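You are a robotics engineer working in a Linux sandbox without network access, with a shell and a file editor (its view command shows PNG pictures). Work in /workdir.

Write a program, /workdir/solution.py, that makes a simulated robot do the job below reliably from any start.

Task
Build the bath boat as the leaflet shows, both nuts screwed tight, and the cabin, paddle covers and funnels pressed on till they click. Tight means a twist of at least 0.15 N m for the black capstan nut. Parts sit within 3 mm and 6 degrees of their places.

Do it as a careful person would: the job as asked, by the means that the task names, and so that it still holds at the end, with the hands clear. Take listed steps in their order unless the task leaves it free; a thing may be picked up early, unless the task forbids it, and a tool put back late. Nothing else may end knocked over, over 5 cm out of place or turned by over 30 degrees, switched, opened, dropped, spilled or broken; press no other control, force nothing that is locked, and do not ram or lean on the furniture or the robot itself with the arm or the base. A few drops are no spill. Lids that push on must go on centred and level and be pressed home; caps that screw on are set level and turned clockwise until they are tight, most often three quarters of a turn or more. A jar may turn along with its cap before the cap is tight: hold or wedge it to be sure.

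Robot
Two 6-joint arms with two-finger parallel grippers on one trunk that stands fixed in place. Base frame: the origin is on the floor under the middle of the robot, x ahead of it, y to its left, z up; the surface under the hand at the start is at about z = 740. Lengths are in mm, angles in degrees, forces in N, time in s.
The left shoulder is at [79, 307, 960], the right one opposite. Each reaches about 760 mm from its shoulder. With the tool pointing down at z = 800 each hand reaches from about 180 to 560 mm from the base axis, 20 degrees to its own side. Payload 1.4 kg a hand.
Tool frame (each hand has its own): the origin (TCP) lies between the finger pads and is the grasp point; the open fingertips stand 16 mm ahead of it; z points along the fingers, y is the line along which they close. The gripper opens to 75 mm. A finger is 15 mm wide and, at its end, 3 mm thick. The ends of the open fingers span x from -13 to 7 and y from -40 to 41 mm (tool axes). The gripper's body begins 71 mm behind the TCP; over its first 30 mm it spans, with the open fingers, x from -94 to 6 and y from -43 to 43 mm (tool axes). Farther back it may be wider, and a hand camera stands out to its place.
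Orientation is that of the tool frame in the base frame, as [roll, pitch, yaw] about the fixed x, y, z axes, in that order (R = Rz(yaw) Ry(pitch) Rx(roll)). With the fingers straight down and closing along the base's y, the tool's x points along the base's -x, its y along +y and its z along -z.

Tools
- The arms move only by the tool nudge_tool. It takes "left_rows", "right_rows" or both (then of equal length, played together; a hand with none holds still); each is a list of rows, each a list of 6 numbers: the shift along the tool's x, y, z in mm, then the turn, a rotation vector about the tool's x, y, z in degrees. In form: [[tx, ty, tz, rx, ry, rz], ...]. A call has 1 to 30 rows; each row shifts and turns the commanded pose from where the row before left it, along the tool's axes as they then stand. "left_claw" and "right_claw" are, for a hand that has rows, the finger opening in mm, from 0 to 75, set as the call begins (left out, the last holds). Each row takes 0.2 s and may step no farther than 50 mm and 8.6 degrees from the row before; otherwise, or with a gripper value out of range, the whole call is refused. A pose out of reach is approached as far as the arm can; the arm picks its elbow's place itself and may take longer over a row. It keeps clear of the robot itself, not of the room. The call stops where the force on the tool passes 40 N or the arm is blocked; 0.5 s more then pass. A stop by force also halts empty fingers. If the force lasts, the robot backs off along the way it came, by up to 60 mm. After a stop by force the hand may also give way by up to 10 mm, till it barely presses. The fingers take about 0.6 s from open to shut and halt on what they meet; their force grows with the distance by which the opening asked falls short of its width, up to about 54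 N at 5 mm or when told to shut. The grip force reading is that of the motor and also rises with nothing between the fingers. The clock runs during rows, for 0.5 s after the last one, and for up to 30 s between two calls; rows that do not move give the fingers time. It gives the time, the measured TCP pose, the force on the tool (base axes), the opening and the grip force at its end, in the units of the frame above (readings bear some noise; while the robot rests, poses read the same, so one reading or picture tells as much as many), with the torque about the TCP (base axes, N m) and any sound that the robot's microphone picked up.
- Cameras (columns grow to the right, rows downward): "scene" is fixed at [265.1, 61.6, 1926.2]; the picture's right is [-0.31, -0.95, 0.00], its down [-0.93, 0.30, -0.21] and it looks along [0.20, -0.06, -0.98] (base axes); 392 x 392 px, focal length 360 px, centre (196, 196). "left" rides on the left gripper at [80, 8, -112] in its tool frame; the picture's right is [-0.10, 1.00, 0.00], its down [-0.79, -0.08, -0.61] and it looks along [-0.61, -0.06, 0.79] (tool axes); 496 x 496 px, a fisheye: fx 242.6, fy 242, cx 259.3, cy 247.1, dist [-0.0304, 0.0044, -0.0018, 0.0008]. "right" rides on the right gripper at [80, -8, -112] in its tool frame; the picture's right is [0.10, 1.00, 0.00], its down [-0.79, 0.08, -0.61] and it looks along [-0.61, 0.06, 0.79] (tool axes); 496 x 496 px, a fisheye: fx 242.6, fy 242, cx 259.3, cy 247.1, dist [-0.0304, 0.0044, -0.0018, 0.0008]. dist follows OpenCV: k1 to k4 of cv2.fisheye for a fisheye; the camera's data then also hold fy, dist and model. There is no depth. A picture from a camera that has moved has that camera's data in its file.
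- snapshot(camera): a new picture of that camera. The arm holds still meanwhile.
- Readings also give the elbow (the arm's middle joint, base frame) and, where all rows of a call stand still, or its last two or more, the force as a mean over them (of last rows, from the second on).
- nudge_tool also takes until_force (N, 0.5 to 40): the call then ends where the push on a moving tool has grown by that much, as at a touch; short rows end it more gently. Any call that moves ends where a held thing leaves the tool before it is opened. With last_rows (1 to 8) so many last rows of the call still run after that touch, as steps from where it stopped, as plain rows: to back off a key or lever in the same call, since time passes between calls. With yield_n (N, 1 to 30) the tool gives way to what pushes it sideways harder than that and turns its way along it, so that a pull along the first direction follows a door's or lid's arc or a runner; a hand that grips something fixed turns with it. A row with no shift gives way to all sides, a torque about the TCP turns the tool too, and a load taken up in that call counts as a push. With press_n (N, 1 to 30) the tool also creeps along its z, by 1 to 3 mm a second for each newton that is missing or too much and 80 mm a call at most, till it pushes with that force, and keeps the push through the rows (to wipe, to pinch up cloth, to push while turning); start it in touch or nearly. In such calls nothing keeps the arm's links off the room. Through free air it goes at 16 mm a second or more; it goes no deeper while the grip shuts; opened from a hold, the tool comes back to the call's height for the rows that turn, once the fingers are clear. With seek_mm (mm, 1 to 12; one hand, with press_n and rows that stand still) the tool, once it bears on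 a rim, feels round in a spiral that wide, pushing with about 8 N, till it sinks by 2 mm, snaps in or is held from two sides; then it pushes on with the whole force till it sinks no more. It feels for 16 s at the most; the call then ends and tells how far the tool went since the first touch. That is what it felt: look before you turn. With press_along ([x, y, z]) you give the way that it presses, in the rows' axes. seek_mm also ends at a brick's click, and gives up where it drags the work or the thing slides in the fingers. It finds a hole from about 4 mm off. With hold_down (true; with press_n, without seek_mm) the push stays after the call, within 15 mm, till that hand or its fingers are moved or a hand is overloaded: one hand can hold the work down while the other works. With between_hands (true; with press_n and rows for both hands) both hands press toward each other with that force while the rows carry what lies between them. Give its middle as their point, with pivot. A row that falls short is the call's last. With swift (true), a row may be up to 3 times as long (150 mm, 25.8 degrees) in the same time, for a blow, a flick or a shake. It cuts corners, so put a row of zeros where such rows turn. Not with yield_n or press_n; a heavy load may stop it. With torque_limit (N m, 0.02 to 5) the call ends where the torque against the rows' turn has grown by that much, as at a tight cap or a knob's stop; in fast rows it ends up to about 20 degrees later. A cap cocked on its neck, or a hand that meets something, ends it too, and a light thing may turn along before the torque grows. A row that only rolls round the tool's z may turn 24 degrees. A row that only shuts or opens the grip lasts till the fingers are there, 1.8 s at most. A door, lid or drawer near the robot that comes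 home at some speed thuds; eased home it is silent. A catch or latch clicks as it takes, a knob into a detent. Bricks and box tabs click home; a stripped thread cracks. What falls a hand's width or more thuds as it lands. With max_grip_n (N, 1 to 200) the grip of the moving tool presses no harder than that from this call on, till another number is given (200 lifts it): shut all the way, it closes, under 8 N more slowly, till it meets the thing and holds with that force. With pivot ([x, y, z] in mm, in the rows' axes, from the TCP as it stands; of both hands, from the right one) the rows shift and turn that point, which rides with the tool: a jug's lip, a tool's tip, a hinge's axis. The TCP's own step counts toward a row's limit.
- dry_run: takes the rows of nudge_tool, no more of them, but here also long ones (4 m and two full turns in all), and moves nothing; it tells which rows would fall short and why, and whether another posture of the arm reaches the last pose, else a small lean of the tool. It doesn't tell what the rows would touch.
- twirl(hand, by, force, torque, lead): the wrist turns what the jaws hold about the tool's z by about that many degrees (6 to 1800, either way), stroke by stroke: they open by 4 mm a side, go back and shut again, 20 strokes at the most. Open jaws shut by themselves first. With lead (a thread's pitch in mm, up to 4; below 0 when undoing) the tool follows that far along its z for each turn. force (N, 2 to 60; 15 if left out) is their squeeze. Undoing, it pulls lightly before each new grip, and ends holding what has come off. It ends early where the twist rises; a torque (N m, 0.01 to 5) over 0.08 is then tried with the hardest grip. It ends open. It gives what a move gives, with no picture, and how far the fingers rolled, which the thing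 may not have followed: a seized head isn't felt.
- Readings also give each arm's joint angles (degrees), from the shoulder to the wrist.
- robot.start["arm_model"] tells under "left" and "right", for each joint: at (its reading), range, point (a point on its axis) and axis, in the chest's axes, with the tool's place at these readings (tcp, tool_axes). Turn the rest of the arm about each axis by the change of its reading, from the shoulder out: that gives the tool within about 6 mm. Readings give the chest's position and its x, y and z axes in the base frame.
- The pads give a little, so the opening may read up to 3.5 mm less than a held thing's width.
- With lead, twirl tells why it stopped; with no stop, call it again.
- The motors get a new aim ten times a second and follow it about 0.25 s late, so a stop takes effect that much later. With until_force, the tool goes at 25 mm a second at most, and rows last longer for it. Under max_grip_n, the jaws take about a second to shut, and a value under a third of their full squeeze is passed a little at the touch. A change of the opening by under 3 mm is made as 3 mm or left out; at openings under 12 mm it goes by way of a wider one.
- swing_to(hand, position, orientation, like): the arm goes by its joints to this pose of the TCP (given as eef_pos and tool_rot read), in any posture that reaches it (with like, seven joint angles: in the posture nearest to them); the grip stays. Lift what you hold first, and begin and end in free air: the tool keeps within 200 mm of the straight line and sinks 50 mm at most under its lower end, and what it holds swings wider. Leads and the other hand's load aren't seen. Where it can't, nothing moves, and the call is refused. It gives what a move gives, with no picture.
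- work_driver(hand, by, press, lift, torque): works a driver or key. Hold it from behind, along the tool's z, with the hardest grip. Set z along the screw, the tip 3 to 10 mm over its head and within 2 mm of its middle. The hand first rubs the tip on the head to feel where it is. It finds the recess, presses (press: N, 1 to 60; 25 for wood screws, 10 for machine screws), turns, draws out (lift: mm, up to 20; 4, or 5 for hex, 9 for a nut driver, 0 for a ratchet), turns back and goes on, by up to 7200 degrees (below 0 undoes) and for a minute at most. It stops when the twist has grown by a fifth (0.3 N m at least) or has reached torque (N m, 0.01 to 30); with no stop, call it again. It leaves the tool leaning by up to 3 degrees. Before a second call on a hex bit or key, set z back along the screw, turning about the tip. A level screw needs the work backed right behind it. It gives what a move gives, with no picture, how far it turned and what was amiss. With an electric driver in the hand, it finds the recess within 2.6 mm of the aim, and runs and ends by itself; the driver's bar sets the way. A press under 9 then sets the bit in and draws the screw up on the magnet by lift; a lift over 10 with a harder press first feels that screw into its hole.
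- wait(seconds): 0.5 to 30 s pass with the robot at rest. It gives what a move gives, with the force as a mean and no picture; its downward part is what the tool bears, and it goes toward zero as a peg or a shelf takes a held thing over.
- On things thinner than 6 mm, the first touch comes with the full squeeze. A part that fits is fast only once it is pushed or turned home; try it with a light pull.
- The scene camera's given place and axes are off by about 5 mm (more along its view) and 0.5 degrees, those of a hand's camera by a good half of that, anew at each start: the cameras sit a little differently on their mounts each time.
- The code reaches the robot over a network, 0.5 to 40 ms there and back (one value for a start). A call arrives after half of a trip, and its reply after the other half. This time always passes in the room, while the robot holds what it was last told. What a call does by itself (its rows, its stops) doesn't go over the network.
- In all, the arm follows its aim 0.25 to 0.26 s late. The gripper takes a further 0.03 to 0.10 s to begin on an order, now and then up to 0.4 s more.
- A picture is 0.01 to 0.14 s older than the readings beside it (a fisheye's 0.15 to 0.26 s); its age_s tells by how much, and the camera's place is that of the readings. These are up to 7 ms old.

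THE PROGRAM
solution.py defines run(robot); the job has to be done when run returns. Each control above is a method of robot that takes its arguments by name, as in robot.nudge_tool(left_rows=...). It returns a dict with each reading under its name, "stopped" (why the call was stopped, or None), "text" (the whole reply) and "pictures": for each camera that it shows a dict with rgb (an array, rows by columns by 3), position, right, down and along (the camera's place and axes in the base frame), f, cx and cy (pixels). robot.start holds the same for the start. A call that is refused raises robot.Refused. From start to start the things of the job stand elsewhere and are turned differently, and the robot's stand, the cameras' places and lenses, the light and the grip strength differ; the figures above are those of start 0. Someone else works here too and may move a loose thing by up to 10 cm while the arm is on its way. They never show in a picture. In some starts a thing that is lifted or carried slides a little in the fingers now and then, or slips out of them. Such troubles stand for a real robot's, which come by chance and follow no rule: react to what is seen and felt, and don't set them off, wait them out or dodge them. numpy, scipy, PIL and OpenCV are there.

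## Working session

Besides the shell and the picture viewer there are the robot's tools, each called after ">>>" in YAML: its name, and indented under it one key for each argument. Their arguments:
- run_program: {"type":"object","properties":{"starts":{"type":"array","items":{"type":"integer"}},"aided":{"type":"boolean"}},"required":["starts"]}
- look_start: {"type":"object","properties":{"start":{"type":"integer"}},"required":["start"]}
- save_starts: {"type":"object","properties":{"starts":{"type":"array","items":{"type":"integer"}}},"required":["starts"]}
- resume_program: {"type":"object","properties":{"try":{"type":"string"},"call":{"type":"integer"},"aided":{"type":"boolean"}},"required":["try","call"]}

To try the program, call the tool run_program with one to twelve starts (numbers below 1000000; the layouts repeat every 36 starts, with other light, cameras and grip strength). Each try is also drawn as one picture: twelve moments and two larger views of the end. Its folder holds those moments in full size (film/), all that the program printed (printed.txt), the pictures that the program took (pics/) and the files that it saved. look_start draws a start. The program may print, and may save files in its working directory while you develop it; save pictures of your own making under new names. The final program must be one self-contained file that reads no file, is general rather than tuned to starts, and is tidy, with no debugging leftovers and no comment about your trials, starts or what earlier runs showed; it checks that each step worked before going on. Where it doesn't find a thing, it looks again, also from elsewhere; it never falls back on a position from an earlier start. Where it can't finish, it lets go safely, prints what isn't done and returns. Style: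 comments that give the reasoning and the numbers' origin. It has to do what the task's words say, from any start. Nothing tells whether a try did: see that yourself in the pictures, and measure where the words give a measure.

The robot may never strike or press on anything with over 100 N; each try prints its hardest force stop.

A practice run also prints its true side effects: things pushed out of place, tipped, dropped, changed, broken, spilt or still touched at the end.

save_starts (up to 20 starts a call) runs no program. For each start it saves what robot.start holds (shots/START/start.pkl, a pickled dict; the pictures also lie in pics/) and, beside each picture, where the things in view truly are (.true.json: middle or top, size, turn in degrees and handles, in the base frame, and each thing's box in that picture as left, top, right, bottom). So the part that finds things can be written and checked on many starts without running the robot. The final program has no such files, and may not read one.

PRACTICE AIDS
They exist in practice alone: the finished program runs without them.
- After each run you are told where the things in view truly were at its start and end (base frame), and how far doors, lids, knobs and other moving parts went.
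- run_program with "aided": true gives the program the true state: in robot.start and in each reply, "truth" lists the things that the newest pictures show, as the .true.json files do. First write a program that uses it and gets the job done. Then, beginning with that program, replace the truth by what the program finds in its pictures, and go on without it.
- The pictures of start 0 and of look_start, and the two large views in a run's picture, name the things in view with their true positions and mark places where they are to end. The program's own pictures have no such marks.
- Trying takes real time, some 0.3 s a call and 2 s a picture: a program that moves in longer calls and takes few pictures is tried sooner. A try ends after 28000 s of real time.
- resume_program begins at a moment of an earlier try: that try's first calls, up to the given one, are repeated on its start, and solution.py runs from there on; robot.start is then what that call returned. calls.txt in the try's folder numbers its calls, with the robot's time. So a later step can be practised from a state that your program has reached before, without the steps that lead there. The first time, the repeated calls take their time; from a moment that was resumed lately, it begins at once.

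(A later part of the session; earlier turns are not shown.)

```bash
cd /workdir && cat src/d_arm.py src/e_world.py
```

```text
from a_geometry import *

# ----------------------------------------------------------------------- arm
# Link lengths and joint ranges are those of robot.start["arm_model"]. The joints are yaw, shoulder,
# elbow, wrist pitch, wrist yaw and roll, with the right arm's signs for both arms.

UPPER_ARM, FOREARM, CRANK, WRIST = 264.0, 252.2, 13.76, 74.0
WRIST_TO_TCP = np.array([44.0, 0.0, 166.0])
DOWN = np.diag([-1.0, 1.0, -1.0])
# Inside the ranges by some degrees; the elbow also keeps off straight, and off folding the hand onto the arm.
LOWEST, HIGHEST = np.array([-100, -40, 30, -85, 8, -115]), np.array([100, 112, 148, 85, 172, 115])
STIFFNESS = np.array([1.4, 1.4, 1.4, 0.175, 0.175, 0.175])   # N m per degree: the readings while pressing
DEAD_BAND = np.array([0.17, 0.75, 0.6, 0.65, 0.55, 0.35])   # degrees by which friction holds each joint back
RUN_UP = 0.7      # degrees of travel that take up a dead band even twice as wide
YAW_PLAY = 0.17   # degrees by which the arm trails its yaw motor, as the hand's camera shows


class Setback(Exception):
    """A step didn't come out as planned; the caller looks again and starts it anew."""


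class Arm:
    """One arm. Joint readings are called q; pose() and the moves use true poses, by way of the calibration."""

    def __init__(self, robot, side):
        self.robot, self.side, self.sign = robot, side, 1 if side == 'left' else -1
        model, chest = robot.start['arm_model'][side], np.array(robot.start['chest position'])
        self.shoulder = chest + [model['point'][0][0], model['point'][0][1], model['point'][1][2]]
        # Six joint offsets, then the sag of the links in degrees per 100 mm of lever; the World refines them.
        self.calibration = np.array([0, 0, 0, 0, 0, 0, 0.1, 0.3, 0.4, 0.8, 1.2])
        self.base = np.array([0, 0, 0, 0, -0.9, 0.0])   # the twist by which the whole arm stands off, at the shoulder
        self.parked = np.array([12.0 * self.sign, -8, 95, 80, 90, 0])
        self.wobble = np.zeros(6)   # what the calibration leaves unexplained at the present pose
        self.lag = np.array([[0.3, 0.7, 0.5, 0.55, 0.45, 0.3]] * 2)   # friction's dead band, backward and forward
        self.play, self.travelled = 0.0, 0.0
        self.clicks, self.clashes = 0, 0   # how often a click was heard, and how often the other arm was in the way
        self.held, self.pinch, self.span, self.planned = None, None, None, None
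        self.aimed, self.failed = None, []   # the pose at which it works now, and those at which that went wrong
        self.q = self.inverse(self.read_pose(robot.start))
        self.read(robot.start)
        self.command = self.q
        picture = robot.start['pictures'][side]
        axes = Rotation.from_matrix(np.c_[picture['right'], picture['down'], picture['along']]).as_matrix()
        self.mount = inv(self.read_pose(robot.start)) @ frame(axes, picture['position'])

    # ---- kinematics

    def chain(self, q):
        """The tool's pose, and a point on and the direction of each joint's axis."""
        Z, pitch = about(2, q[..., 0]), q[..., 1] + q[..., 2] + q[..., 3]
        points = [self.shoulder + 0 * Z[..., 0], self.shoulder + 20 * Z[..., 0]]
        for length, angle in ((UPPER_ARM, q[..., 1]), (FOREARM, q[..., 1] + q[..., 2] - CRANK), (WRIST, pitch)):
            points.append(points[-1] + length * (Z @ about(1, angle))[..., 2])
        wrist = Z @ about(1, pitch)
        R = wrist @ about(0, q[..., 4] - 90) @ about(2, q[..., 5])
        axes = [Z[..., 2], Z[..., 1], Z[..., 1], Z[..., 1], wrist[..., 0], R[..., 2]]
        return frame(R, points[-1] + R @ WRIST_TO_TCP), np.stack(points + points[-1:], -2), np.stack(axes, -2)

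    def forward(self, q):
        return self.chain(q)[0]

    def inverse(self, T):
        """Joints for a pose or a stack of poses. Out of reach, the elbow comes out straight."""
        R = T[..., :3, :3]
        W = T[..., :3, 3] - R @ WRIST_TO_TCP - self.shoulder
        yaw = np.arctan2(W[..., 1], W[..., 0]) / RAD
        R = about(2, -yaw) @ R
        pitch = np.arctan2(R[..., 0, 2], R[..., 2, 2]) % (2 * np.pi)
        out, up = np.hypot(W[..., 0], W[..., 1]) - 20 - WRIST * np.sin(pitch), W[..., 2] - WRIST * np.cos(pitch)
        bend = np.arccos(np.clip((out ** 2 + up ** 2 - UPPER_ARM ** 2 - FOREARM ** 2) / (2 * UPPER_ARM * FOREARM), -1, 1))
        shoulder = (np.arctan2(out, up) - np.arctan2(FOREARM * np.sin(bend), UPPER_ARM + FOREARM * np.cos(bend))) / RAD
        elbow = bend / RAD + CRANK
        return np.stack([yaw, shoulder, elbow, pitch / RAD - shoulder - elbow, 90 - np.arcsin(R[..., 1, 2].clip(-1, 1)) / RAD,
                         np.arctan2(R[..., 1, 0], R[..., 1, 1]) / RAD], -1)

    def jacobian(self, q, point=None):
        """The twist of the TCP (or of a point that rides with the tool) per degree of each joint."""
        T, points, axes = self.chain(q)
        return np.vstack([cross(axes, (T[:3, 3] if point is None else point) - points).T * RAD, axes.T])

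    def error_terms(self, q):
        """The matrix that turns the calibration into true minus read joint angles."""
        T, points, axes = self.chain(q)
        hand = T[..., :3, 3] - T[..., :3, :3] @ [44.0, 0, 120]
        moments = -cross(axes, hand[..., None, :] - points)[..., 2] / 100
        terms = np.zeros(q.shape + (11,))
        terms[..., :6] = np.eye(6)
        terms[..., 1, 7] = UPPER_ARM * np.sin(q[..., 1] * RAD) / 100
        for joint, column in ((1, 6), (2, 8), (3, 9), (4, 10)):
            terms[..., joint, column] = moments[..., joint]
        return terms

    def true_joints(self, q):
        return q + self.error_terms(q) @ self.calibration

    def footing(self):
        return twisted(shift(*self.shoulder), self.base) @ shift(*-self.shoulder)

    def pose_at(self, q):
        return self.footing() @ self.forward(self.true_joints(q))

    def joints_for(self, T):
        """The readings at which the tool truly is at T."""
        true = self.inverse(inv(self.footing()) @ T)
        q = true - self.error_terms(true) @ self.calibration
        return true - self.error_terms(q) @ self.calibration

    @staticmethod
    def margin(q):
        return np.minimum(q - LOWEST, HIGHEST - q).min(-1)

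    def pose(self):
        return twisted(self.pose_at(self.q + self.play * np.eye(6)[0]), self.wobble)

    # ---- calls

    def read_pose(self, reply):
        return frame(Rotation.from_euler('xyz', reply[self.side + '_tool_rot'], degrees=True).as_matrix(),
                     reply[self.side + '_eef_pos'])

    def listen(self, reply):
        self.clicks += any(word in str(reply.get('heard')) for word in ('snap', 'click'))

    def read(self, reply):
        q = self.inverse(self.read_pose(reply))
        self.play = np.clip(self.play - (q - self.q)[0], -YAW_PLAY, YAW_PLAY)
        self.travelled += np.abs(q - self.q).max()
        self.q, self.opening, self.reply = q, reply[self.side + '_grip_width'], reply
        self.listen(reply)
        self.force = np.array(reply.get(self.side + '_mean force', reply[self.side + '_force']))
        self.torque = reply[self.side + '_torque']

    def swing(self, q):
        """Go by the joints. This sets the commanded pose outright, so it also brings my copy of it in step."""
        T = self.forward(q)
        try:
            self.read(self.robot.swing_to(hand=self.side, position=T[:3, 3].tolist(),
                                          orientation=Rotation.from_matrix(T[:3, :3]).as_euler('xyz', degrees=True).tolist()))
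        except self.robot.Refused:
            return
        self.command = self.q if self.reply['stopped'] else q

    def follow(self, path, claw=None, speed=1.0, rest=2, **options):
        """Lead the command through a list of joint angles. Raises Setback if the robot cuts the call short.

        The arm trails by 0.25 s and a picture is as old again, so the last rows stand still.
        """
        steps = [self.command]
        for q in list(path) + list(path[-1:]) * rest:
            a, n = steps[-1], 1
            while True:
                part = a + (q - a) * np.linspace(0, 1, n + 1)[:, None]
                T = self.forward(part)
                far = np.linalg.norm(np.diff(T[:, :3, 3], axis=0), axis=1).max() / 48
                turned = np.arccos(np.clip(((T[1:, :3, :3] * T[:-1, :3, :3]).sum((1, 2)).min() - 1) / 2, -1, 1)) / RAD / 8.3
                if max(far, turned) <= speed:
                    break
                n = max(n + 1, int(n * max(far, turned) / speed))
            steps += list(part[1:])
        T = self.forward(np.array(steps))
        rows = [np.r_[D[:3, 3], rotvec(D)].tolist() for D in (inv(a) @ b for a, b in zip(T, T[1:]))]
        if claw is not None:
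            options[self.side + '_claw'] = float(np.clip(claw, 0, 75))
        for i in range(0, len(rows), 30):
            try:
                self.read(self.robot.nudge_tool(**{self.side + '_rows': rows[i:i + 30]}, **options))
            except self.robot.Refused as refusal:
                raise Setback(f'a move was refused ({refusal})')
            self.command = steps[min(i + 30, len(rows))]
            if self.reply['stopped']:
                self.command = self.q
                raise Setback(self.reply['stopped'])
            if 'as far as the arm can' in self.reply['text']:
                self.command, self.clashes = self.q, self.clashes + ('other arm' in self.reply['text'])
                self.swing(self.q)
                raise Setback('the arm fell short')
            if self.held and self.opening < 1.5:
                raise Setback(f'the {self.held.name} slipped out of the fingers')
        lead = self.command - self.q
        if np.abs(np.array(steps)[:, 0] - self.q[0]).max() > 2:   # after a long way the last direction decides
            self.play = -YAW_PLAY * np.clip(lead[0] / 0.15, -1, 1)

    def spring(self, q, force):
        """By how much the command must lead the joints for the fingertips to press straight down.

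        A command that merely went deeper would push sideways as well, since the wrist is the softest.
        """
        return self.jacobian(q, apply(self.forward(q), (0, 0, 16)))[2] / RAD * -force / 1000 / STIFFNESS

    def push(self, start, force):
        """Wind up to a force, from the command at which the tool touched."""
        self.follow(list(np.linspace(self.command, start + self.spring(self.q, force), 5)[1:]))

    def grip(self, opening, **options):
        self.follow([self.command], claw=opening, rest=1, **options)

    # ---- moves

    def aim(self, T):
        """Like joints_for, but allowing for the wobble and the yaw's play: for goals close by."""
        q = self.joints_for(twisted(T, -self.wobble))
        way = q[0] - self.q[0] - self.play
        q[0] -= self.play if abs(way) < 0.04 else -YAW_PLAY * np.sign(way)
        return q

    def step_to(self, T, point=None, slack=0.15, learn=True, **options):
        """One straight move. Each joint that has to move is led by its dead band; the others are left alone."""
        here = self.pose()
        twist = twist_to(here, T)
        n = int(max(np.linalg.norm(twist[:3]) / 12, np.linalg.norm(twist[3:]) / 4)) + 1
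        path = [self.aim(twisted(here, twist * (i + 1) / n)) for i in range(n)]
        if learn and self.margin(np.array(path)).min() < -3:
            raise Setback('out of reach')
        worth = np.maximum(np.linalg.norm(self.jacobian(self.q, point)[:3], axis=0), 1.5)   # mm per degree
        start, before, lead, commands = self.q, self.q, self.command - self.q, []
        for q in np.clip(path, LOWEST - 3, HIGHEST + 3):
            moves = np.abs(q - before) * worth > slack
            lead = np.where(moves, np.where(q > before, self.lag[1], -self.lag[0]), lead)
            before = np.where(moves, q, before)
            commands.append(before + lead)
        self.follow(commands, **options)
        if learn and self.force[2] < 3:   # unhindered, a joint that was told to move ends at the edge of its dead band
            for j in np.flatnonzero(before != start):
                way = int(lead[j] > 0)
                seen = (self.command - self.q)[j] * np.sign(lead[j])
                self.lag[way, j] = np.clip(0.25 * self.lag[way, j] + 0.75 * seen, 0.1, 1.5)

    def way_down(self, T, aside=(0, 0, 0)):
        """The way that each joint is to go in a stroke down onto T.

        Joints that have no part in the stroke are dragged all the same, so that they land alike each time.
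        It then begins some mm off the vertical: as near to aside as may be.
        """
        q, above = self.joints_for(np.array([T, raised(T, 6)]))
        ways = np.where(np.abs(q - above) > 0.1, np.sign(q - above), list(product((1, -1), repeat=6)))
        return ways[np.argmin(np.linalg.norm(RUN_UP * ways @ self.jacobian(q)[:2].T + aside[:2], axis=1))]

    def come_down(self, T, way, lead):
        """Rise, and come down onto T with every joint dragged along at the edge of its dead band.

        lead is by how much the command is expected to end ahead of the joints. Returns by how much it did.
        """
        q, above = (self.joints_for(twisted(raised(T, height), -self.wobble)) for height in (0, 6))
        q[0], above[0] = q[0] + YAW_PLAY * way[0], above[0] + YAW_PLAY * way[0]
        top = above + lead - way * (2 * DEAD_BAND + RUN_UP)
        self.follow([top] * 2 + list(np.linspace(top, above + lead, 4)[1:]) + list(np.linspace(above, q, 4)[1:] + lead))
        self.play = -YAW_PLAY * way[0]
        return self.command - self.q

    def go_on(self, drop, way):
        """Carry a stroke on downward. Joints that have no part in that get slack, so that they stay."""
        change = self.inverse(raised(self.forward(self.true_joints(self.q)), -drop)) - self.true_joints(self.q)
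        slack = np.where(np.abs(change) < 0.1, -way * DEAD_BAND, 0)
        self.follow(list(self.command + slack + np.outer([1 / 3, 2 / 3, 1], change)))

    def sweep(self, T, angle=0.0, force=0.0, **options):
        """Go straight to T, turning by an angle about the vertical on the way, and pressing down till the end."""
        start = self.pose()
        twist = twist_to(start, frame(rot(-angle * UP) @ T[:3, :3], T[:3, 3]))
        path = self.joints_for(np.array([
            twisted(twisted(start, k * twist - self.wobble), np.r_[0, 0, 0, k * angle * UP])
            for k in np.linspace(0, 1, int(max(abs(angle) / 7.5, np.linalg.norm(twist[:3]) / 6)) + 2)]))
        lead, commands = 0.0, [self.command] * (2 if 'claw' in options else 0)
        for before, q in zip(path, path[1:]):
            lead = np.where(np.abs(q - before) > 0.05, np.sign(q - before) * DEAD_BAND, lead)
            commands.append(q + lead + self.spring(q, force))
        self.follow(commands + [path[-1] + lead], rest=1, **options)

    def settle(self, T, tolerance=1.0, point=(0, 0, 10), turn_tolerance=1.0, tries=5):
        """Bring the tool to T, judged at a point given in the tool's frame, unless it comes to bear on something."""
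        goal = apply(T, point)
        for _ in range(tries):
            here = self.pose()
            miss = apply(here, point) - goal
            if (np.linalg.norm(miss * [1, 1, 0.6]) < tolerance
                    and np.linalg.norm(twist_to(here, T)[3:]) < turn_tolerance):
                return
            self.step_to(T, goal, slack=0.4 * tolerance)
            if self.force[2] > 8:
                return
from b_parts import *
from c_vision import *
from d_arm import *

# --------------------------------------------------------------------- world


class World:
    """A Kalman filter over the arms' calibration and the poses of all things.

    Every outline that is fitted in a picture refines the thing's pose and the arm's calibration
    together. The state is kept in the arms and things themselves; here lives its covariance.
    """

    WOBBLE = np.array([0.9, 0.9, 0.8, 0.2, 0.2, 0.2])        # what the arm model leaves over
    FIT_ERROR = np.array([0.15, 0.15, 0.4, 0.35, 0.35, 0.2])  # what blur and shading do to a fit, camera axes

    def __init__(self, robot, things):
        self.robot, self.things = robot, things
        self.arms = [Arm(robot, side) for side in ('left', 'right')]
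        spread = []
        for arm in self.arms:   # per arm: calibration, base, camera mount, wobble
            arm.states = np.split(len(spread) + np.arange(29), [11, 17, 23])
            spread += [1.5, 1.5, 1.5, 2.5, 2.5, 3.5, 0.2, 0.3, 0.3, 0.4, 0.5, 6, 6, 1, 0.4, 0.4, 0,
                       2.5, 2.5, 2.5, 0.2, 0.2, 0.2, *self.WOBBLE]
        for thing in things:
            thing.states = len(spread) + np.arange(6)
            spread += [0.0] * 6
        self.P = np.diag(np.square(spread))
        self.fingers, self.table = {}, {'left': TABLE_RGB, 'right': TABLE_RGB}
        self.lenses = {side: Picture(robot.start['pictures'][side]) for side in self.table}

    # ---- bookkeeping

    def place(self, thing, T, spread, holder=None, pivot=None):
        """Set a thing's pose afresh, with the spread of its twist."""
        thing.T, thing.holder = T, holder
        self.P[thing.states] = self.P[:, thing.states] = 0
        self.loosen(thing, spread, pivot)

    def spread(self, thing, spread, pivot=None):
        """The covariance of a twist about the pivot, or about the thing's middle."""
        G = np.zeros((len(self.P), 6))
        G[thing.states] = lever(thing.T[:3, 3] - (apply(thing.T, thing.shape.middle) if pivot is None else pivot)) * spread
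        return G @ G.T

    def loosen(self, thing, spread, pivot=None):
        self.P += self.spread(thing, spread, pivot)

    def tie(self, thing, base, T, spread):
        """Set a thing's pose to one that shares the errors of the thing it sits on."""
        thing.T, thing.holder = T, None
        G = lever(T[:3, 3] - base.T[:3, 3])
        self.P[thing.states] = G @ self.P[base.states]
        self.P[:, thing.states] = self.P[:, base.states] @ G.T
        self.loosen(thing, spread)

    def sliding(self, things, mm, degrees):
        """The covariance of these things having slid as one: on the table, or between the fingers."""
        first, G = things[0], np.zeros((len(self.P), 6))
        pivot = first.holder.pinch if first.holder else first.middle()
        spread = np.repeat([mm, degrees], 3) * ([1, 0.1, 1, 0.15, 1, 0.15] if first.holder else [1, 1, 0, 0, 0, 1])
        for thing in things:
            G[thing.states] = lever(thing.T[:3, 3] - pivot) * spread
        return G @ G.T

    def jostle(self, things, mm, degrees):
        self.P += self.sliding(things, mm, degrees)

    def correct(self, change):
        for arm in self.arms:
            calibration, base, mount, wobble = (change[states] for states in arm.states)
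            arm.calibration, arm.base, arm.wobble = arm.calibration + calibration, arm.base + base, arm.wobble + wobble
            arm.mount = twisted(arm.mount, mount)
        for thing in self.things:
            if thing.T is not None:
                thing.T = twisted(thing.T, change[thing.states])

    # ---- seeing

    def fingers_of(self, arm):
        opening = round(arm.opening)
        if opening not in self.fingers:
            self.fingers[opening] = hand_shapes(opening)
        return self.fingers[opening]

    def other(self, arm):
        return self.arms[arm is self.arms[0]]

    def look(self, arm):
        reply = self.robot.snapshot(camera=arm.side)
        arm.listen(reply)
        picture = Picture(reply['pictures'][arm.side], self.table[arm.side])
        self.table[arm.side] = picture.table
        picture.arm, picture.fingers, picture.q, picture.play = arm, self.fingers_of(arm), arm.q, arm.play
        self.renew_wobble(arm)
        picture.T = arm.pose() @ arm.mount
        return picture

    def renew_wobble(self, arm):
        """The wobble is forgotten over some five degrees of joint travel."""
        kept, states = min(np.exp(-arm.travelled / 5), 0.95), arm.states[3]
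        arm.wobble, arm.travelled = arm.wobble * kept, 0.0
        self.P[states] *= kept
        self.P[:, states] *= kept
        self.P[states, states] += (1 - kept ** 2) * self.WOBBLE ** 2

    def review(self, pictures, things):
        """Go through earlier pictures again, as if the arms stood where they took them."""
        now = [(arm.q, arm.play) for arm in self.arms]
        for picture in pictures:
            arm = picture.arm
            arm.q, arm.play, arm.travelled = picture.q, picture.play, np.inf
            self.renew_wobble(arm)
            picture.T = arm.pose() @ arm.mount
            for thing in things:
                self.observe(picture, thing)
        for arm, stand in zip(self.arms, now):
            (arm.q, arm.play), arm.travelled = stand, np.inf
            self.renew_wobble(arm)

    def bodies(self, picture, without=None):
        """All that may hide something in a picture, with poses in the camera's frame: its own hand comes first."""
        tool, base, other = inv(picture.arm.mount), inv(picture.T), self.other(picture.arm)
        return ([(picture.fingers, tool), (HAND_BODY, tool)]
                + list(zip((self.fingers_of(other), HAND_BODY, HAND_CAMERA), [base @ other.pose()] * 3))
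                + [(thing.shape, base @ thing.pose()) for thing in self.things if thing.T is not None and thing is not without])

    def sway(self, arm, point):
        """How the tool's twist about a point, in base axes, changes with the state."""
        G = np.zeros((6, len(self.P)))
        calibration, base, _, wobble = arm.states
        G[:, wobble], G[:, base] = lever(point - arm.pose()[:3, 3]), lever(point - arm.shoulder)
        G[:, calibration] = G[:, wobble] @ arm.jacobian(arm.true_joints(arm.q)) @ arm.error_terms(arm.q)
        return G

    def sensitivity(self, arm, thing, T):
        """How the pose T of a thing in the arm's camera changes with the state. No thing: the fingers."""
        H, camera = np.zeros((6, len(self.P))), arm.pose() @ arm.mount
        if thing is not None:
            place = apply(camera, T[:3, 3])
            H = (self.sway(thing.holder, place) if thing.holder else H) - self.sway(arm, place)
            H[:, thing.states] = both(thing.holder.pose()) if thing.holder else np.eye(6)
            H = both(inv(camera)) @ H
        H[:, arm.states[2]] = -both(inv(arm.mount)) @ lever(arm.mount[:3, :3] @ T[:3, 3])
        return H

    def doubt(self, picture, T):
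        """The covariance of where a known pose T appears in the picture, as far as it is due to the arm."""
        probe = self.things[0]
        H = self.sensitivity(picture.arm, probe, inv(picture.T) @ T)
        H[:, probe.states] = 0
        return H @ self.P @ H.T + np.diag(self.FIT_ERROR ** 2)

    def observe(self, picture, thing=None, enough=0.75, upsets=()):
        """Fit a thing (or the fingers) in the newest picture and learn from it. Returns the fit, if it is good.

        upsets are the covariances of ever greater mishaps; one is believed only if it makes for a clearly better fit.
        """
        arm = picture.arm
        if thing is None:
            shape, T, others = picture.fingers, inv(arm.mount), [(HAND_BODY, inv(arm.mount))]
        else:
            shape, T, others = thing.shape, inv(picture.T) @ thing.pose(), self.bodies(picture, thing)
        H, options = self.sensitivity(arm, thing, T), []
        # Polished steel's edges shift with what they mirror, so its size says little about its distance and tilt.
        error = self.FIT_ERROR * ([1, 1, 6, 6, 6, 1] if thing and STEEL in thing.colours else 1)
        for k, upset in enumerate((0, *upsets)):
            S = H @ (self.P + upset) @ H.T + np.diag(error ** 2)
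            fit = search_pose(picture, shape, T, S, others)
            options.append((fit.merit - 0.12 * k, fit, S, self.P + upset))
            _, fit, S, P = max(options, key=lambda option: option[0])
            if fit.merit > (0.75 if k else 1.05):
                break
        self.last = fit   # dbg
        if fit.merit < enough:
            return None
        prior = np.linalg.inv(S)
        gain = P @ H.T @ prior
        self.correct(gain @ twist_to(T, fit.T))
        P = P - gain @ (S - np.linalg.inv(prior + fit.information)) @ gain.T
        self.P = (P + P.T) / 2
        picture.T = arm.pose() @ arm.mount
        return fit
```

```bash
cd /workdir && cat src/f_search.py src/g_motion.py
```

```text
from e_world import *

# ------------------------------------------------------------------- finding

LYING = np.array([4, 4, 0.2, 0.3, 0.3, 5])   # the spread of a pose on the table that isn't refined yet


def hand_mask(picture):
    """The pixels that the hand itself hides, or that lie outside the fisheye's circle."""
    if 'hand' not in picture.maps:
        steps = np.arange(0, picture.size, 4) + 1.5
        pixels = np.stack(np.meshgrid(steps, steps), -1).reshape(-1, 2)
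        tool = inv(picture.arm.mount)
        hidden = np.isfinite(cast_scene([(picture.fingers, tool), (HAND_BODY, tool)], picture.rays(pixels))[0])
        hidden = (hidden | ~picture.shows(pixels, 2)).reshape(len(steps), -1).astype(np.uint8)
        picture.maps['hand'] = cv2.resize(cv2.dilate(hidden, np.ones((3, 3))), (picture.size,) * 2,
                                          interpolation=cv2.INTER_NEAREST) > 0
    return picture.maps['hand']


def patches(picture, thing):
    """The places where a patch of the thing's colours suggests that it lies."""
    like = np.max([picture.likeness(colour) for colour in thing.colours], axis=0)
    mask = ((like > 0.5) & (like > picture.likeness(TABLE)) & ~hand_mask(picture)).astype(np.uint8)
    mask = cv2.morphologyEx(mask, cv2.MORPH_CLOSE, np.ones((3, 3)))
    count, labels, stats, centres = cv2.connectedComponentsWithStats(mask)
    height = apply(thing.stands[-1], thing.shape.middle)[2]
    side = np.sort(thing.shape.high - thing.shape.low)
    places = []
    for i in np.argsort(-stats[1:, 4]) + 1:
        place = picture.on_plane(centres[i], TABLE_Z + height)
        distance = np.linalg.norm(place - picture.T[:3, 3])
        area = stats[i, 4] * (distance / picture.focal[0]) ** 2
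        if stats[i, 4] >= 8 and distance < 750 and thing.least < area < 2 * side[1] * side[2]:
            places.append(place)
    return places


def region_match(picture, thing, T, reach):
    """Paint the thing at pose T and slide that over the picture by up to reach mm.

    Returns a score (1: every pixel has its colour and none of them lies just outside) and the pose.
    """
    shape, seen = thing.shape, inv(picture.T) @ T
    pixels = picture.project(apply(seen, shape.corners))
    step = max(1.0, np.ptp(pixels, axis=0).max() / 48)
    slide = int(reach * picture.focal[0] / np.linalg.norm(apply(seen, shape.middle)) / step) + 1
    columns, rows = (np.arange(a - (3 + slide) * step, b + (3 + slide) * step, step) for a, b in zip(pixels.min(0), pixels.max(0)))
    grid = np.stack(np.meshgrid(columns, rows), -1)
    inner = grid[slide:-slide, slide:-slide]
    painted = cast_scene([(shape, seen)], picture.rays(inner.reshape(-1, 2)), picture.T[2, :3])[1].reshape(inner.shape[:2])
    solid = painted != UNKNOWN
    known = picture.shows(grid, 1) & (picture.sample(grid, hand_mask(picture).astype(np.float32)) < 0.5)
    around = (cv2.dilate(solid.astype(np.uint8), np.ones((5, 5))) > 0) & ~solid
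    table = picture.sample(grid, picture.likeness(TABLE))

    def correlate(values, template):
        return cv2.matchTemplate((values * known).astype(np.float32), template.astype(np.float32), cv2.TM_CCORR)

    colours = set(painted[solid]) - {GLARE, SHADED}
    if not colours:
        return 0.0, T
    like = {colour: picture.sample(grid, picture.likeness(colour)) for colour in colours}
    total = sum(correlate(like[colour] - 0.5 * table, painted == colour) for colour in colours)
    total = total - correlate(np.max([like[colour] for colour in colours], axis=0) * (1 - table), around)
    total /= np.isin(painted, list(colours)).sum()
    row, column = np.unravel_index(np.argmax(total), total.shape)
    middle = apply(T, shape.middle)
    pixel = picture.project(apply(seen, shape.middle)) + step * (np.array([column, row]) - slide)
    return float(total[row, column]), shift(*(picture.on_plane(pixel, middle[2]) - middle)) @ T


def in_view(picture, place, radius):
    """How well a picture shows a ball: the share of it that is clear, over the square of its distance in m."""
    around = place + radius * np.array([[0, 0, 0], [1, 0, 0], [-1, 0, 0], [0, 1, 0], [0, -1, 0], [0.7, 0.7, 0], [-0.7, 0.7, 0],
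                                        [0.7, -0.7, 0], [-0.7, -0.7, 0]])
    pixels = picture.project(apply(inv(picture.T), around))
    clear = picture.shows(pixels) & (picture.sample(pixels, hand_mask(picture).astype(np.float32)) < 0.5)
    return clear.mean() ** 4 / (np.linalg.norm(place - picture.T[:3, 3]) / 1000) ** 2


def guess_pose(world, picture, thing, place):
    """Try every way in which the thing could lie at a place. Returns the best score and pose."""
    guesses = []
    for rest in thing.stands:
        span = 360 if rest[2, 2] < 0.99 else 360 / thing.folds if thing.folds else 1
        for yaw in np.arange(0, span, 15):
            T = shift(place[0], place[1], TABLE_Z) @ turn(z=yaw) @ rest
            guesses.append(region_match(picture, thing, T, 8 + 0.5 * thing.shape.radius))
    guesses.sort(key=lambda guess: -guess[0])
    return [lay(world, picture, thing, T) for score, T in guesses[:4] if score > max(0.2, 0.7 * guesses[0][0])]


def sightings(world, pictures, thing, allowed=lambda place: True):
    """All that looks like the thing in these pictures, as (score, pose), the best first.

    What lies on the table shows at the same place from everywhere; the leaflet's drawings don't.
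    """
    places = np.array([place for picture in pictures for place in patches(picture, thing) if allowed(place)]).reshape(-1, 3)
    found, size = [], 12 + 0.6 * thing.shape.radius
    for _ in range(12):
        if len(places) == 0:
            break
        near = np.linalg.norm(places[:, None] - places, axis=2) < size
        group = near[np.argmax(near.sum(1))]
        place, places = np.median(places[group], axis=0), places[~group]
        quality = np.array([in_view(picture, place, 0.8 * thing.shape.radius) for picture in pictures])
        views = [pictures[i] for i in np.argsort(-quality)[:4] if quality[i] >= 0.25 * quality.max()]
        if group.sum() < 0.5 * len(views):
            continue
        options = []
        for view in views[:2]:
            for score, T in guess_pose(world, view, thing, place):
                regions = [region_match(picture, thing, T, 10)[0] for picture in views]
                options.append((score * np.clip(np.mean(regions) / 0.65, 0, 1), T))
            if max([score for score, T in options], default=0) > 0.55 or not options:
                break
        if options:
            found.append(max(options, key=lambda option: option[0]))
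    return sorted(found, key=lambda option: -option[0])


def lay(world, picture, thing, T):
    """Refine a guess of a thing lying on the table. Returns a score and the pose."""
    seen = inv(picture.T) @ T
    G = both(inv(picture.T)) @ lever(T[:3, 3] - apply(T, thing.shape.middle)) * [3, 3, 0.3, 0.3, 0.3, 6]
    covariance = G @ G.T + world.doubt(picture, T)
    fit = search_pose(picture, thing.shape, seen, covariance, world.bodies(picture, thing)[:2])
    return (fit.score + fit.support) / 2, picture.T @ fit.T


def laid_flat(thing, T, rests):
    """The pose nearest to T in which the thing lies in one of these ways."""
    def misfit(pose):
        return np.linalg.norm(twist_to(T, pose)[2:])
    options = []
    for rest in rests:
        for S in thing.symmetries:
            M = T[:3, :3] @ (rest @ S)[:3, :3].T
            yaw = heading((M[0, 0] + M[1, 1], M[1, 0] - M[0, 1]))
            options.append(shift(*apply(T, thing.shape.middle)[:2], TABLE_Z) @ turn(z=yaw) @ rest @ S)
    return min(options, key=misfit)


def footprint(thing, T):
    return cv2.convexHull(apply(T, thing.shape.corners)[:, :2].astype(np.float32))


def gap_to(outline, place):
    """How far a place lies outside a convex outline (negative: inside)."""
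    return -cv2.pointPolygonTest(outline, (float(place[0]), float(place[1])), True)


def assign(world, pictures, things, others, enough=0.3, allowed=lambda place: True):
    """Give each of these things the best of its sightings that is off the others and that no twin has taken."""
    taken = [footprint(thing, thing.T) for thing in others if thing.T is not None and not thing.holder]

    def free(place):
        return allowed(place) and all(gap_to(outline, place) > 3 for outline in taken)
    found = {}
    for thing in things:   # twins share their shape, and so their sightings
        if thing.shape not in found:
            found[thing.shape] = sightings(world, pictures, thing, free)
            print('   sightings', thing.name, [(round(float(s), 2), *apply(T, thing.shape.middle).astype(int).tolist()) for s, T in found[thing.shape]])   # dbg
    options = [(score, thing, T) for thing in things for score, T in found[thing.shape]]
    for score, thing, T in sorted(options, key=lambda option: -option[0]):
        if score > enough and thing.T is None and free(apply(T, thing.shape.middle)):
            world.place(thing, laid_flat(thing, T, thing.stands), LYING)
            taken.append(footprint(thing, thing.T))


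def allow_leaning(world, thing, others):
    """What overlaps one of the others may lean on it."""
    corners = apply(thing.T, thing.shape.corners)
    if any(gap_to(footprint(other, other.T), corner) < 2 for other in others for corner in corners):
        world.loosen(thing, [0, 0, 4, 8, 8, 0])
from f_search import *

# -------------------------------------------------------------------- motion

SHELF = 145     # the hand keeps this far ahead, off the shelf under the robot's chest
CELL, CORNER, GRID = 2.0, np.array([100.0, -760.0]), (400, 760)   # the map of the table


def finger_points():
    """Points all over the shut fingers, closest together near their tips."""
    z = np.array([16, 13, 10, 6, 2, -3, -8, -14, -20, -27, -34, -41, -49, -57, -68.0])
    sections = np.array(FINGER)[::-1]
    back, front, thick = (np.interp(z, sections[:, 0], sections[:, k]) for k in (1, 2, 3))
    back -= np.interp(z, [4, 14], [2.3, 0])   # their slanted backs touch that much sooner than they look
    return np.vstack([np.c_[back + a * (front - back), side * (0.01 + b * thick), z]
                      for side in (1, -1) for a in (0, 0.33, 0.67, 1) for b in (0, 1)])


def body_points():
    """Points on the gripper's body and on its camera, which stands out by 15 mm beyond its lens."""
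    def skin(low, high, step):
        grid = np.stack(np.meshgrid(*[np.linspace(a, b, int((b - a) / step) + 2) for a, b in zip(low, high)]), -1).reshape(-1, 3)
        return grid[((grid == low) | (grid == high)).any(1)]
    camera = apply(shift(80, 0, -112) @ turn(y=-37.7), skin((-17, -28, -25), (17, 28, 5), 20))
    return np.vstack([skin((-94, -46, -205), (8, 46, -71), 30), camera])


FINGER_POINTS, BODY_POINTS = finger_points(), body_points()


def fingers_at(T, opening):
    """The fingers' points for a stack of poses, with one opening or one for each."""
    spread = np.sign(FINGER_POINTS[:, 1:2]) * np.reshape(opening, (-1, 1, 1)) / 2
    return apply(T, FINGER_POINTS) + spread * T[:, None, :3, 1]


def cells(points):
    index = np.rint((points[..., :2] - CORNER) / CELL).astype(int)
    return np.clip(index[..., 0], 0, GRID[0] - 1), np.clip(index[..., 1], 0, GRID[1] - 1)


def grown(image, mm):
    size = 2 * int(mm / CELL) + 1
    return cv2.dilate(image, cv2.getStructuringElement(cv2.MORPH_ELLIPSE, (size, size)))


def convex_region(points):
    mask = np.zeros(GRID, np.uint8)
    return cv2.fillConvexPoly(mask, cv2.convexHull(np.stack(cells(points)[::-1], -1).astype(np.int32)), 1)


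def depth_in(mask):
    """How far each cell lies inside a region, in mm."""
    return CELL * cv2.distanceTransform(mask.astype(np.uint8), cv2.DIST_L2, 5)


class Relief:
    """The heights of these things over the table's map; endless outside the room."""

    def __init__(self, things, room):
        self.height = np.full(GRID, TABLE_Z, np.float32)
        for thing in things:
            i, j = cells(apply(thing.T, thing.shape.corners))
            i, j = np.mgrid[i.min():i.max() + 1, j.min():j.max() + 1].reshape(2, -1)
            eye, R = thing.middle() + 1e5 * UP, thing.T[:3, :3]
            rays = unit(np.c_[CORNER + CELL * np.c_[i, j], 0 * i + TABLE_Z] - eye)
            top = eye[2] + rays[:, 2] * thing.shape.cast(apply(inv(thing.T), eye), rays @ R, UP @ R)[0]
            self.height[i, j] = np.maximum(self.height[i, j], top)
        self.room, self.grown = room, {mm: grown(self.height, mm) for mm in (2, 6, 14)}

    def over(self, points, margin):
        """The least height of each set of points over whatever lies within the margin beside them."""
        return (points[..., 2] - self.grown[margin][cells(points)]).min(-1)

    def admits(self, arm, T):
        """For a stack of poses: whether the gripper's body is clear of things, walls and the other hand."""
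        points = apply(T, BODY_POINTS)
        inside = self.room[cells(points)] & (points[..., 0] > SHELF) & (arm.sign * points[..., 1] > -260)
        return inside.all(-1) & (self.over(points, 14) > 5)


def load_points(arm, T):
    """Points on the hand and on what it holds, for a stack of poses."""
    points = [apply(T, BODY_POINTS), fingers_at(T, arm.opening)]
    if arm.held:
        points.append(apply(T @ arm.held.T, np.vstack([arm.held.shape.skeleton, arm.held.shape.corners])))
    return np.concatenate(points, axis=1)


def arm_points(arm, T):
    """Fewer of those points, and some round the links from the elbow on, which are about 60 mm thick."""
    joints = arm.chain(arm.joints_for(T))[1]
    axis = np.concatenate([np.linspace(joints[:, 2], joints[:, 3], 7, axis=1), joints[:, 3:5].mean(1, keepdims=True)], axis=1)
    return np.concatenate([load_points(arm, T)[:, ::2]] + [axis + 30 * way for way in np.r_[np.eye(3), -np.eye(3)]], axis=1)


def way_to(arm, relief, goal):
    """The joints' path to a pose: up as far as the things along the way call for, across by the joints, and down."""
    start, end = arm.q, arm.joints_for(goal)
    count = int(np.abs((end - start) * [1, 1, 1, 1, 1, 0.6]).max() / 3.5) + 2
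    T = arm.pose_at(np.linspace(start, end, count))
    points = load_points(arm, T)
    lowest, lack = points[..., 2].min(1), 20 - relief.over(points, 14)
    lift = np.maximum((lowest + lack).max() - lowest, 0) * (lack.max() > 0)
    T[1:-1, 0, 3] += np.maximum(SHELF + 60 - points[1:-1, :, 0].min(1), 0)

    def upright(pose, height):
        return [raised(pose, h) for h in np.linspace(0, height, int(height / 20) + 2)]
    poses = np.array(upright(T[0], lift[0])[1:] + [raised(*pair) for pair in zip(T[1:-1], lift[1:-1])]
                     + upright(T[-1], lift[-1])[::-1])
    path, wanted = np.clip(arm.joints_for(poses), LOWEST, HIGHEST), load_points(arm, poses)[..., 2].min(1)
    for _ in range(12):   # where the joints don't get as high with that posture of the hand, the shoulder makes up for it
        path[:, 1] -= np.maximum(wanted - load_points(arm, arm.pose_at(path))[..., 2].min(1), 0) / 12
    return path


def travel(arm, relief, goal, claw=None):
    arm.follow(way_to(arm, relief, goal), claw, speed=0.7 if arm.held else 1.0)


def viewpoints(arm, target, distance, count=800):
    """Tool poses from which the camera sees the target from that distance, just beyond the fingertips."""
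    pitch, side, roll = np.random.default_rng(0).uniform((130, -30, -100), (200, 30, 100), (count, 3)).T
    R = about(2, heading(target - arm.shoulder) + 0 * roll) @ about(1, pitch) @ about(0, side) @ about(2, roll)
    T = frame(R, target - R @ apply(arm.mount, distance * unit([0, -0.4, 1])))
    return T[arm.margin(arm.joints_for(T)) > 4]


def vantage(world, relief, arm, base, poses):
    """A path for the idle arm to where its camera sees the part in this arm's hand go onto its base, or None.

    One camera can't tell depth to a millimetre, so the two lines of sight should cross at right angles.
    The idle arm keeps 62 mm from this one in all of its poses, of which the first is the one to be seen;
    more if the robot has found that too little.
    """
    watcher, thing = world.other(arm), arm.held
    apart = 62 + 20 * (arm.clashes + watcher.clashes)
    target = apply(poses[0] @ thing.T, thing.shape.middle)
    busy = cKDTree(arm_points(arm, np.array(poses)).reshape(-1, 3))

    def clear(T):
        return np.isinf(busy.query(arm_points(watcher, T), distance_upper_bound=apart)[0]).all(1)
    q = np.random.default_rng(0).uniform(LOWEST + 3, HIGHEST - 3, (60000, 6))
    q[:, 0] = heading(target - watcher.shoulder) + 20 * watcher.sign + 0.4 * q[:, 0]
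    T = watcher.pose_at(q[np.abs(q[:, 1:4].sum(1) - 150) < 55])
    camera = T @ watcher.mount
    sight = target - camera[:, :3, 3]
    crossing = np.linalg.norm(np.cross(unit(sight), unit(target - (poses[0] @ arm.mount)[:3, 3])), axis=1)
    merit = crossing * np.minimum(-unit(sight)[:, 2], 0.5) / np.maximum(np.linalg.norm(sight, axis=1), 170)
    merit *= ((unit(sight) * camera[:, :3, 2]).sum(1) > 0.78) & (T[:, 2, 3] > TABLE_Z + 40)
    k = np.argsort(-merit)[:min(1200, (merit > 0).sum())]
    k = k[relief.admits(watcher, T[k]) & (relief.over(fingers_at(T[k], 75), 14) > 25) & clear(T[k])
          & (apply(T[k], BODY_POINTS)[..., 0].min(1) > 190)]
    k = k[::1 + len(k) // 160][:80]
    scene = [(thing.shape, poses[0] @ thing.T), (base.shape, base.T)]
    scene += [(shape, poses[0]) for shape in (world.fingers_of(arm), HAND_BODY, HAND_CAMERA)]
    scene += [(other.shape, other.T) for other in world.things if other.T is not None and other not in (thing, base)
              and np.linalg.norm(other.middle() - target) < other.shape.radius + 100]
    own = [(shape, inv(watcher.mount)) for shape in (world.fingers_of(watcher), HAND_BODY)]
    lens = world.lenses[watcher.side]
    notes = {}   # dbg
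    for i in k:   # the length of outline that would show, of the part and of its base
        lens.T = camera[i]
        seen = [(shape, inv(lens.T) @ pose) for shape, pose in scene]
        lengths = [Edges(lens, *seen[n], own + seen[:n] + seen[n + 1:], 4).weight.sum() + 1 for n in (0, 1)]
        merit[i] *= min(lengths) / (min(lengths) + 100)
        notes[i] = np.round(lengths)   # dbg
    for i in k[np.argsort(-merit[k])][:30]:
        path = way_to(watcher, relief, T[i])
        if clear(watcher.pose_at(path)).all():
            print('   vantage', len(k), notes[i], crossing[i].round(2), int(np.linalg.norm(sight[i])), int(-sight[i, 2]))   # dbg
            return path
    print('   no vantage', len(k))   # dbg
    return None
```

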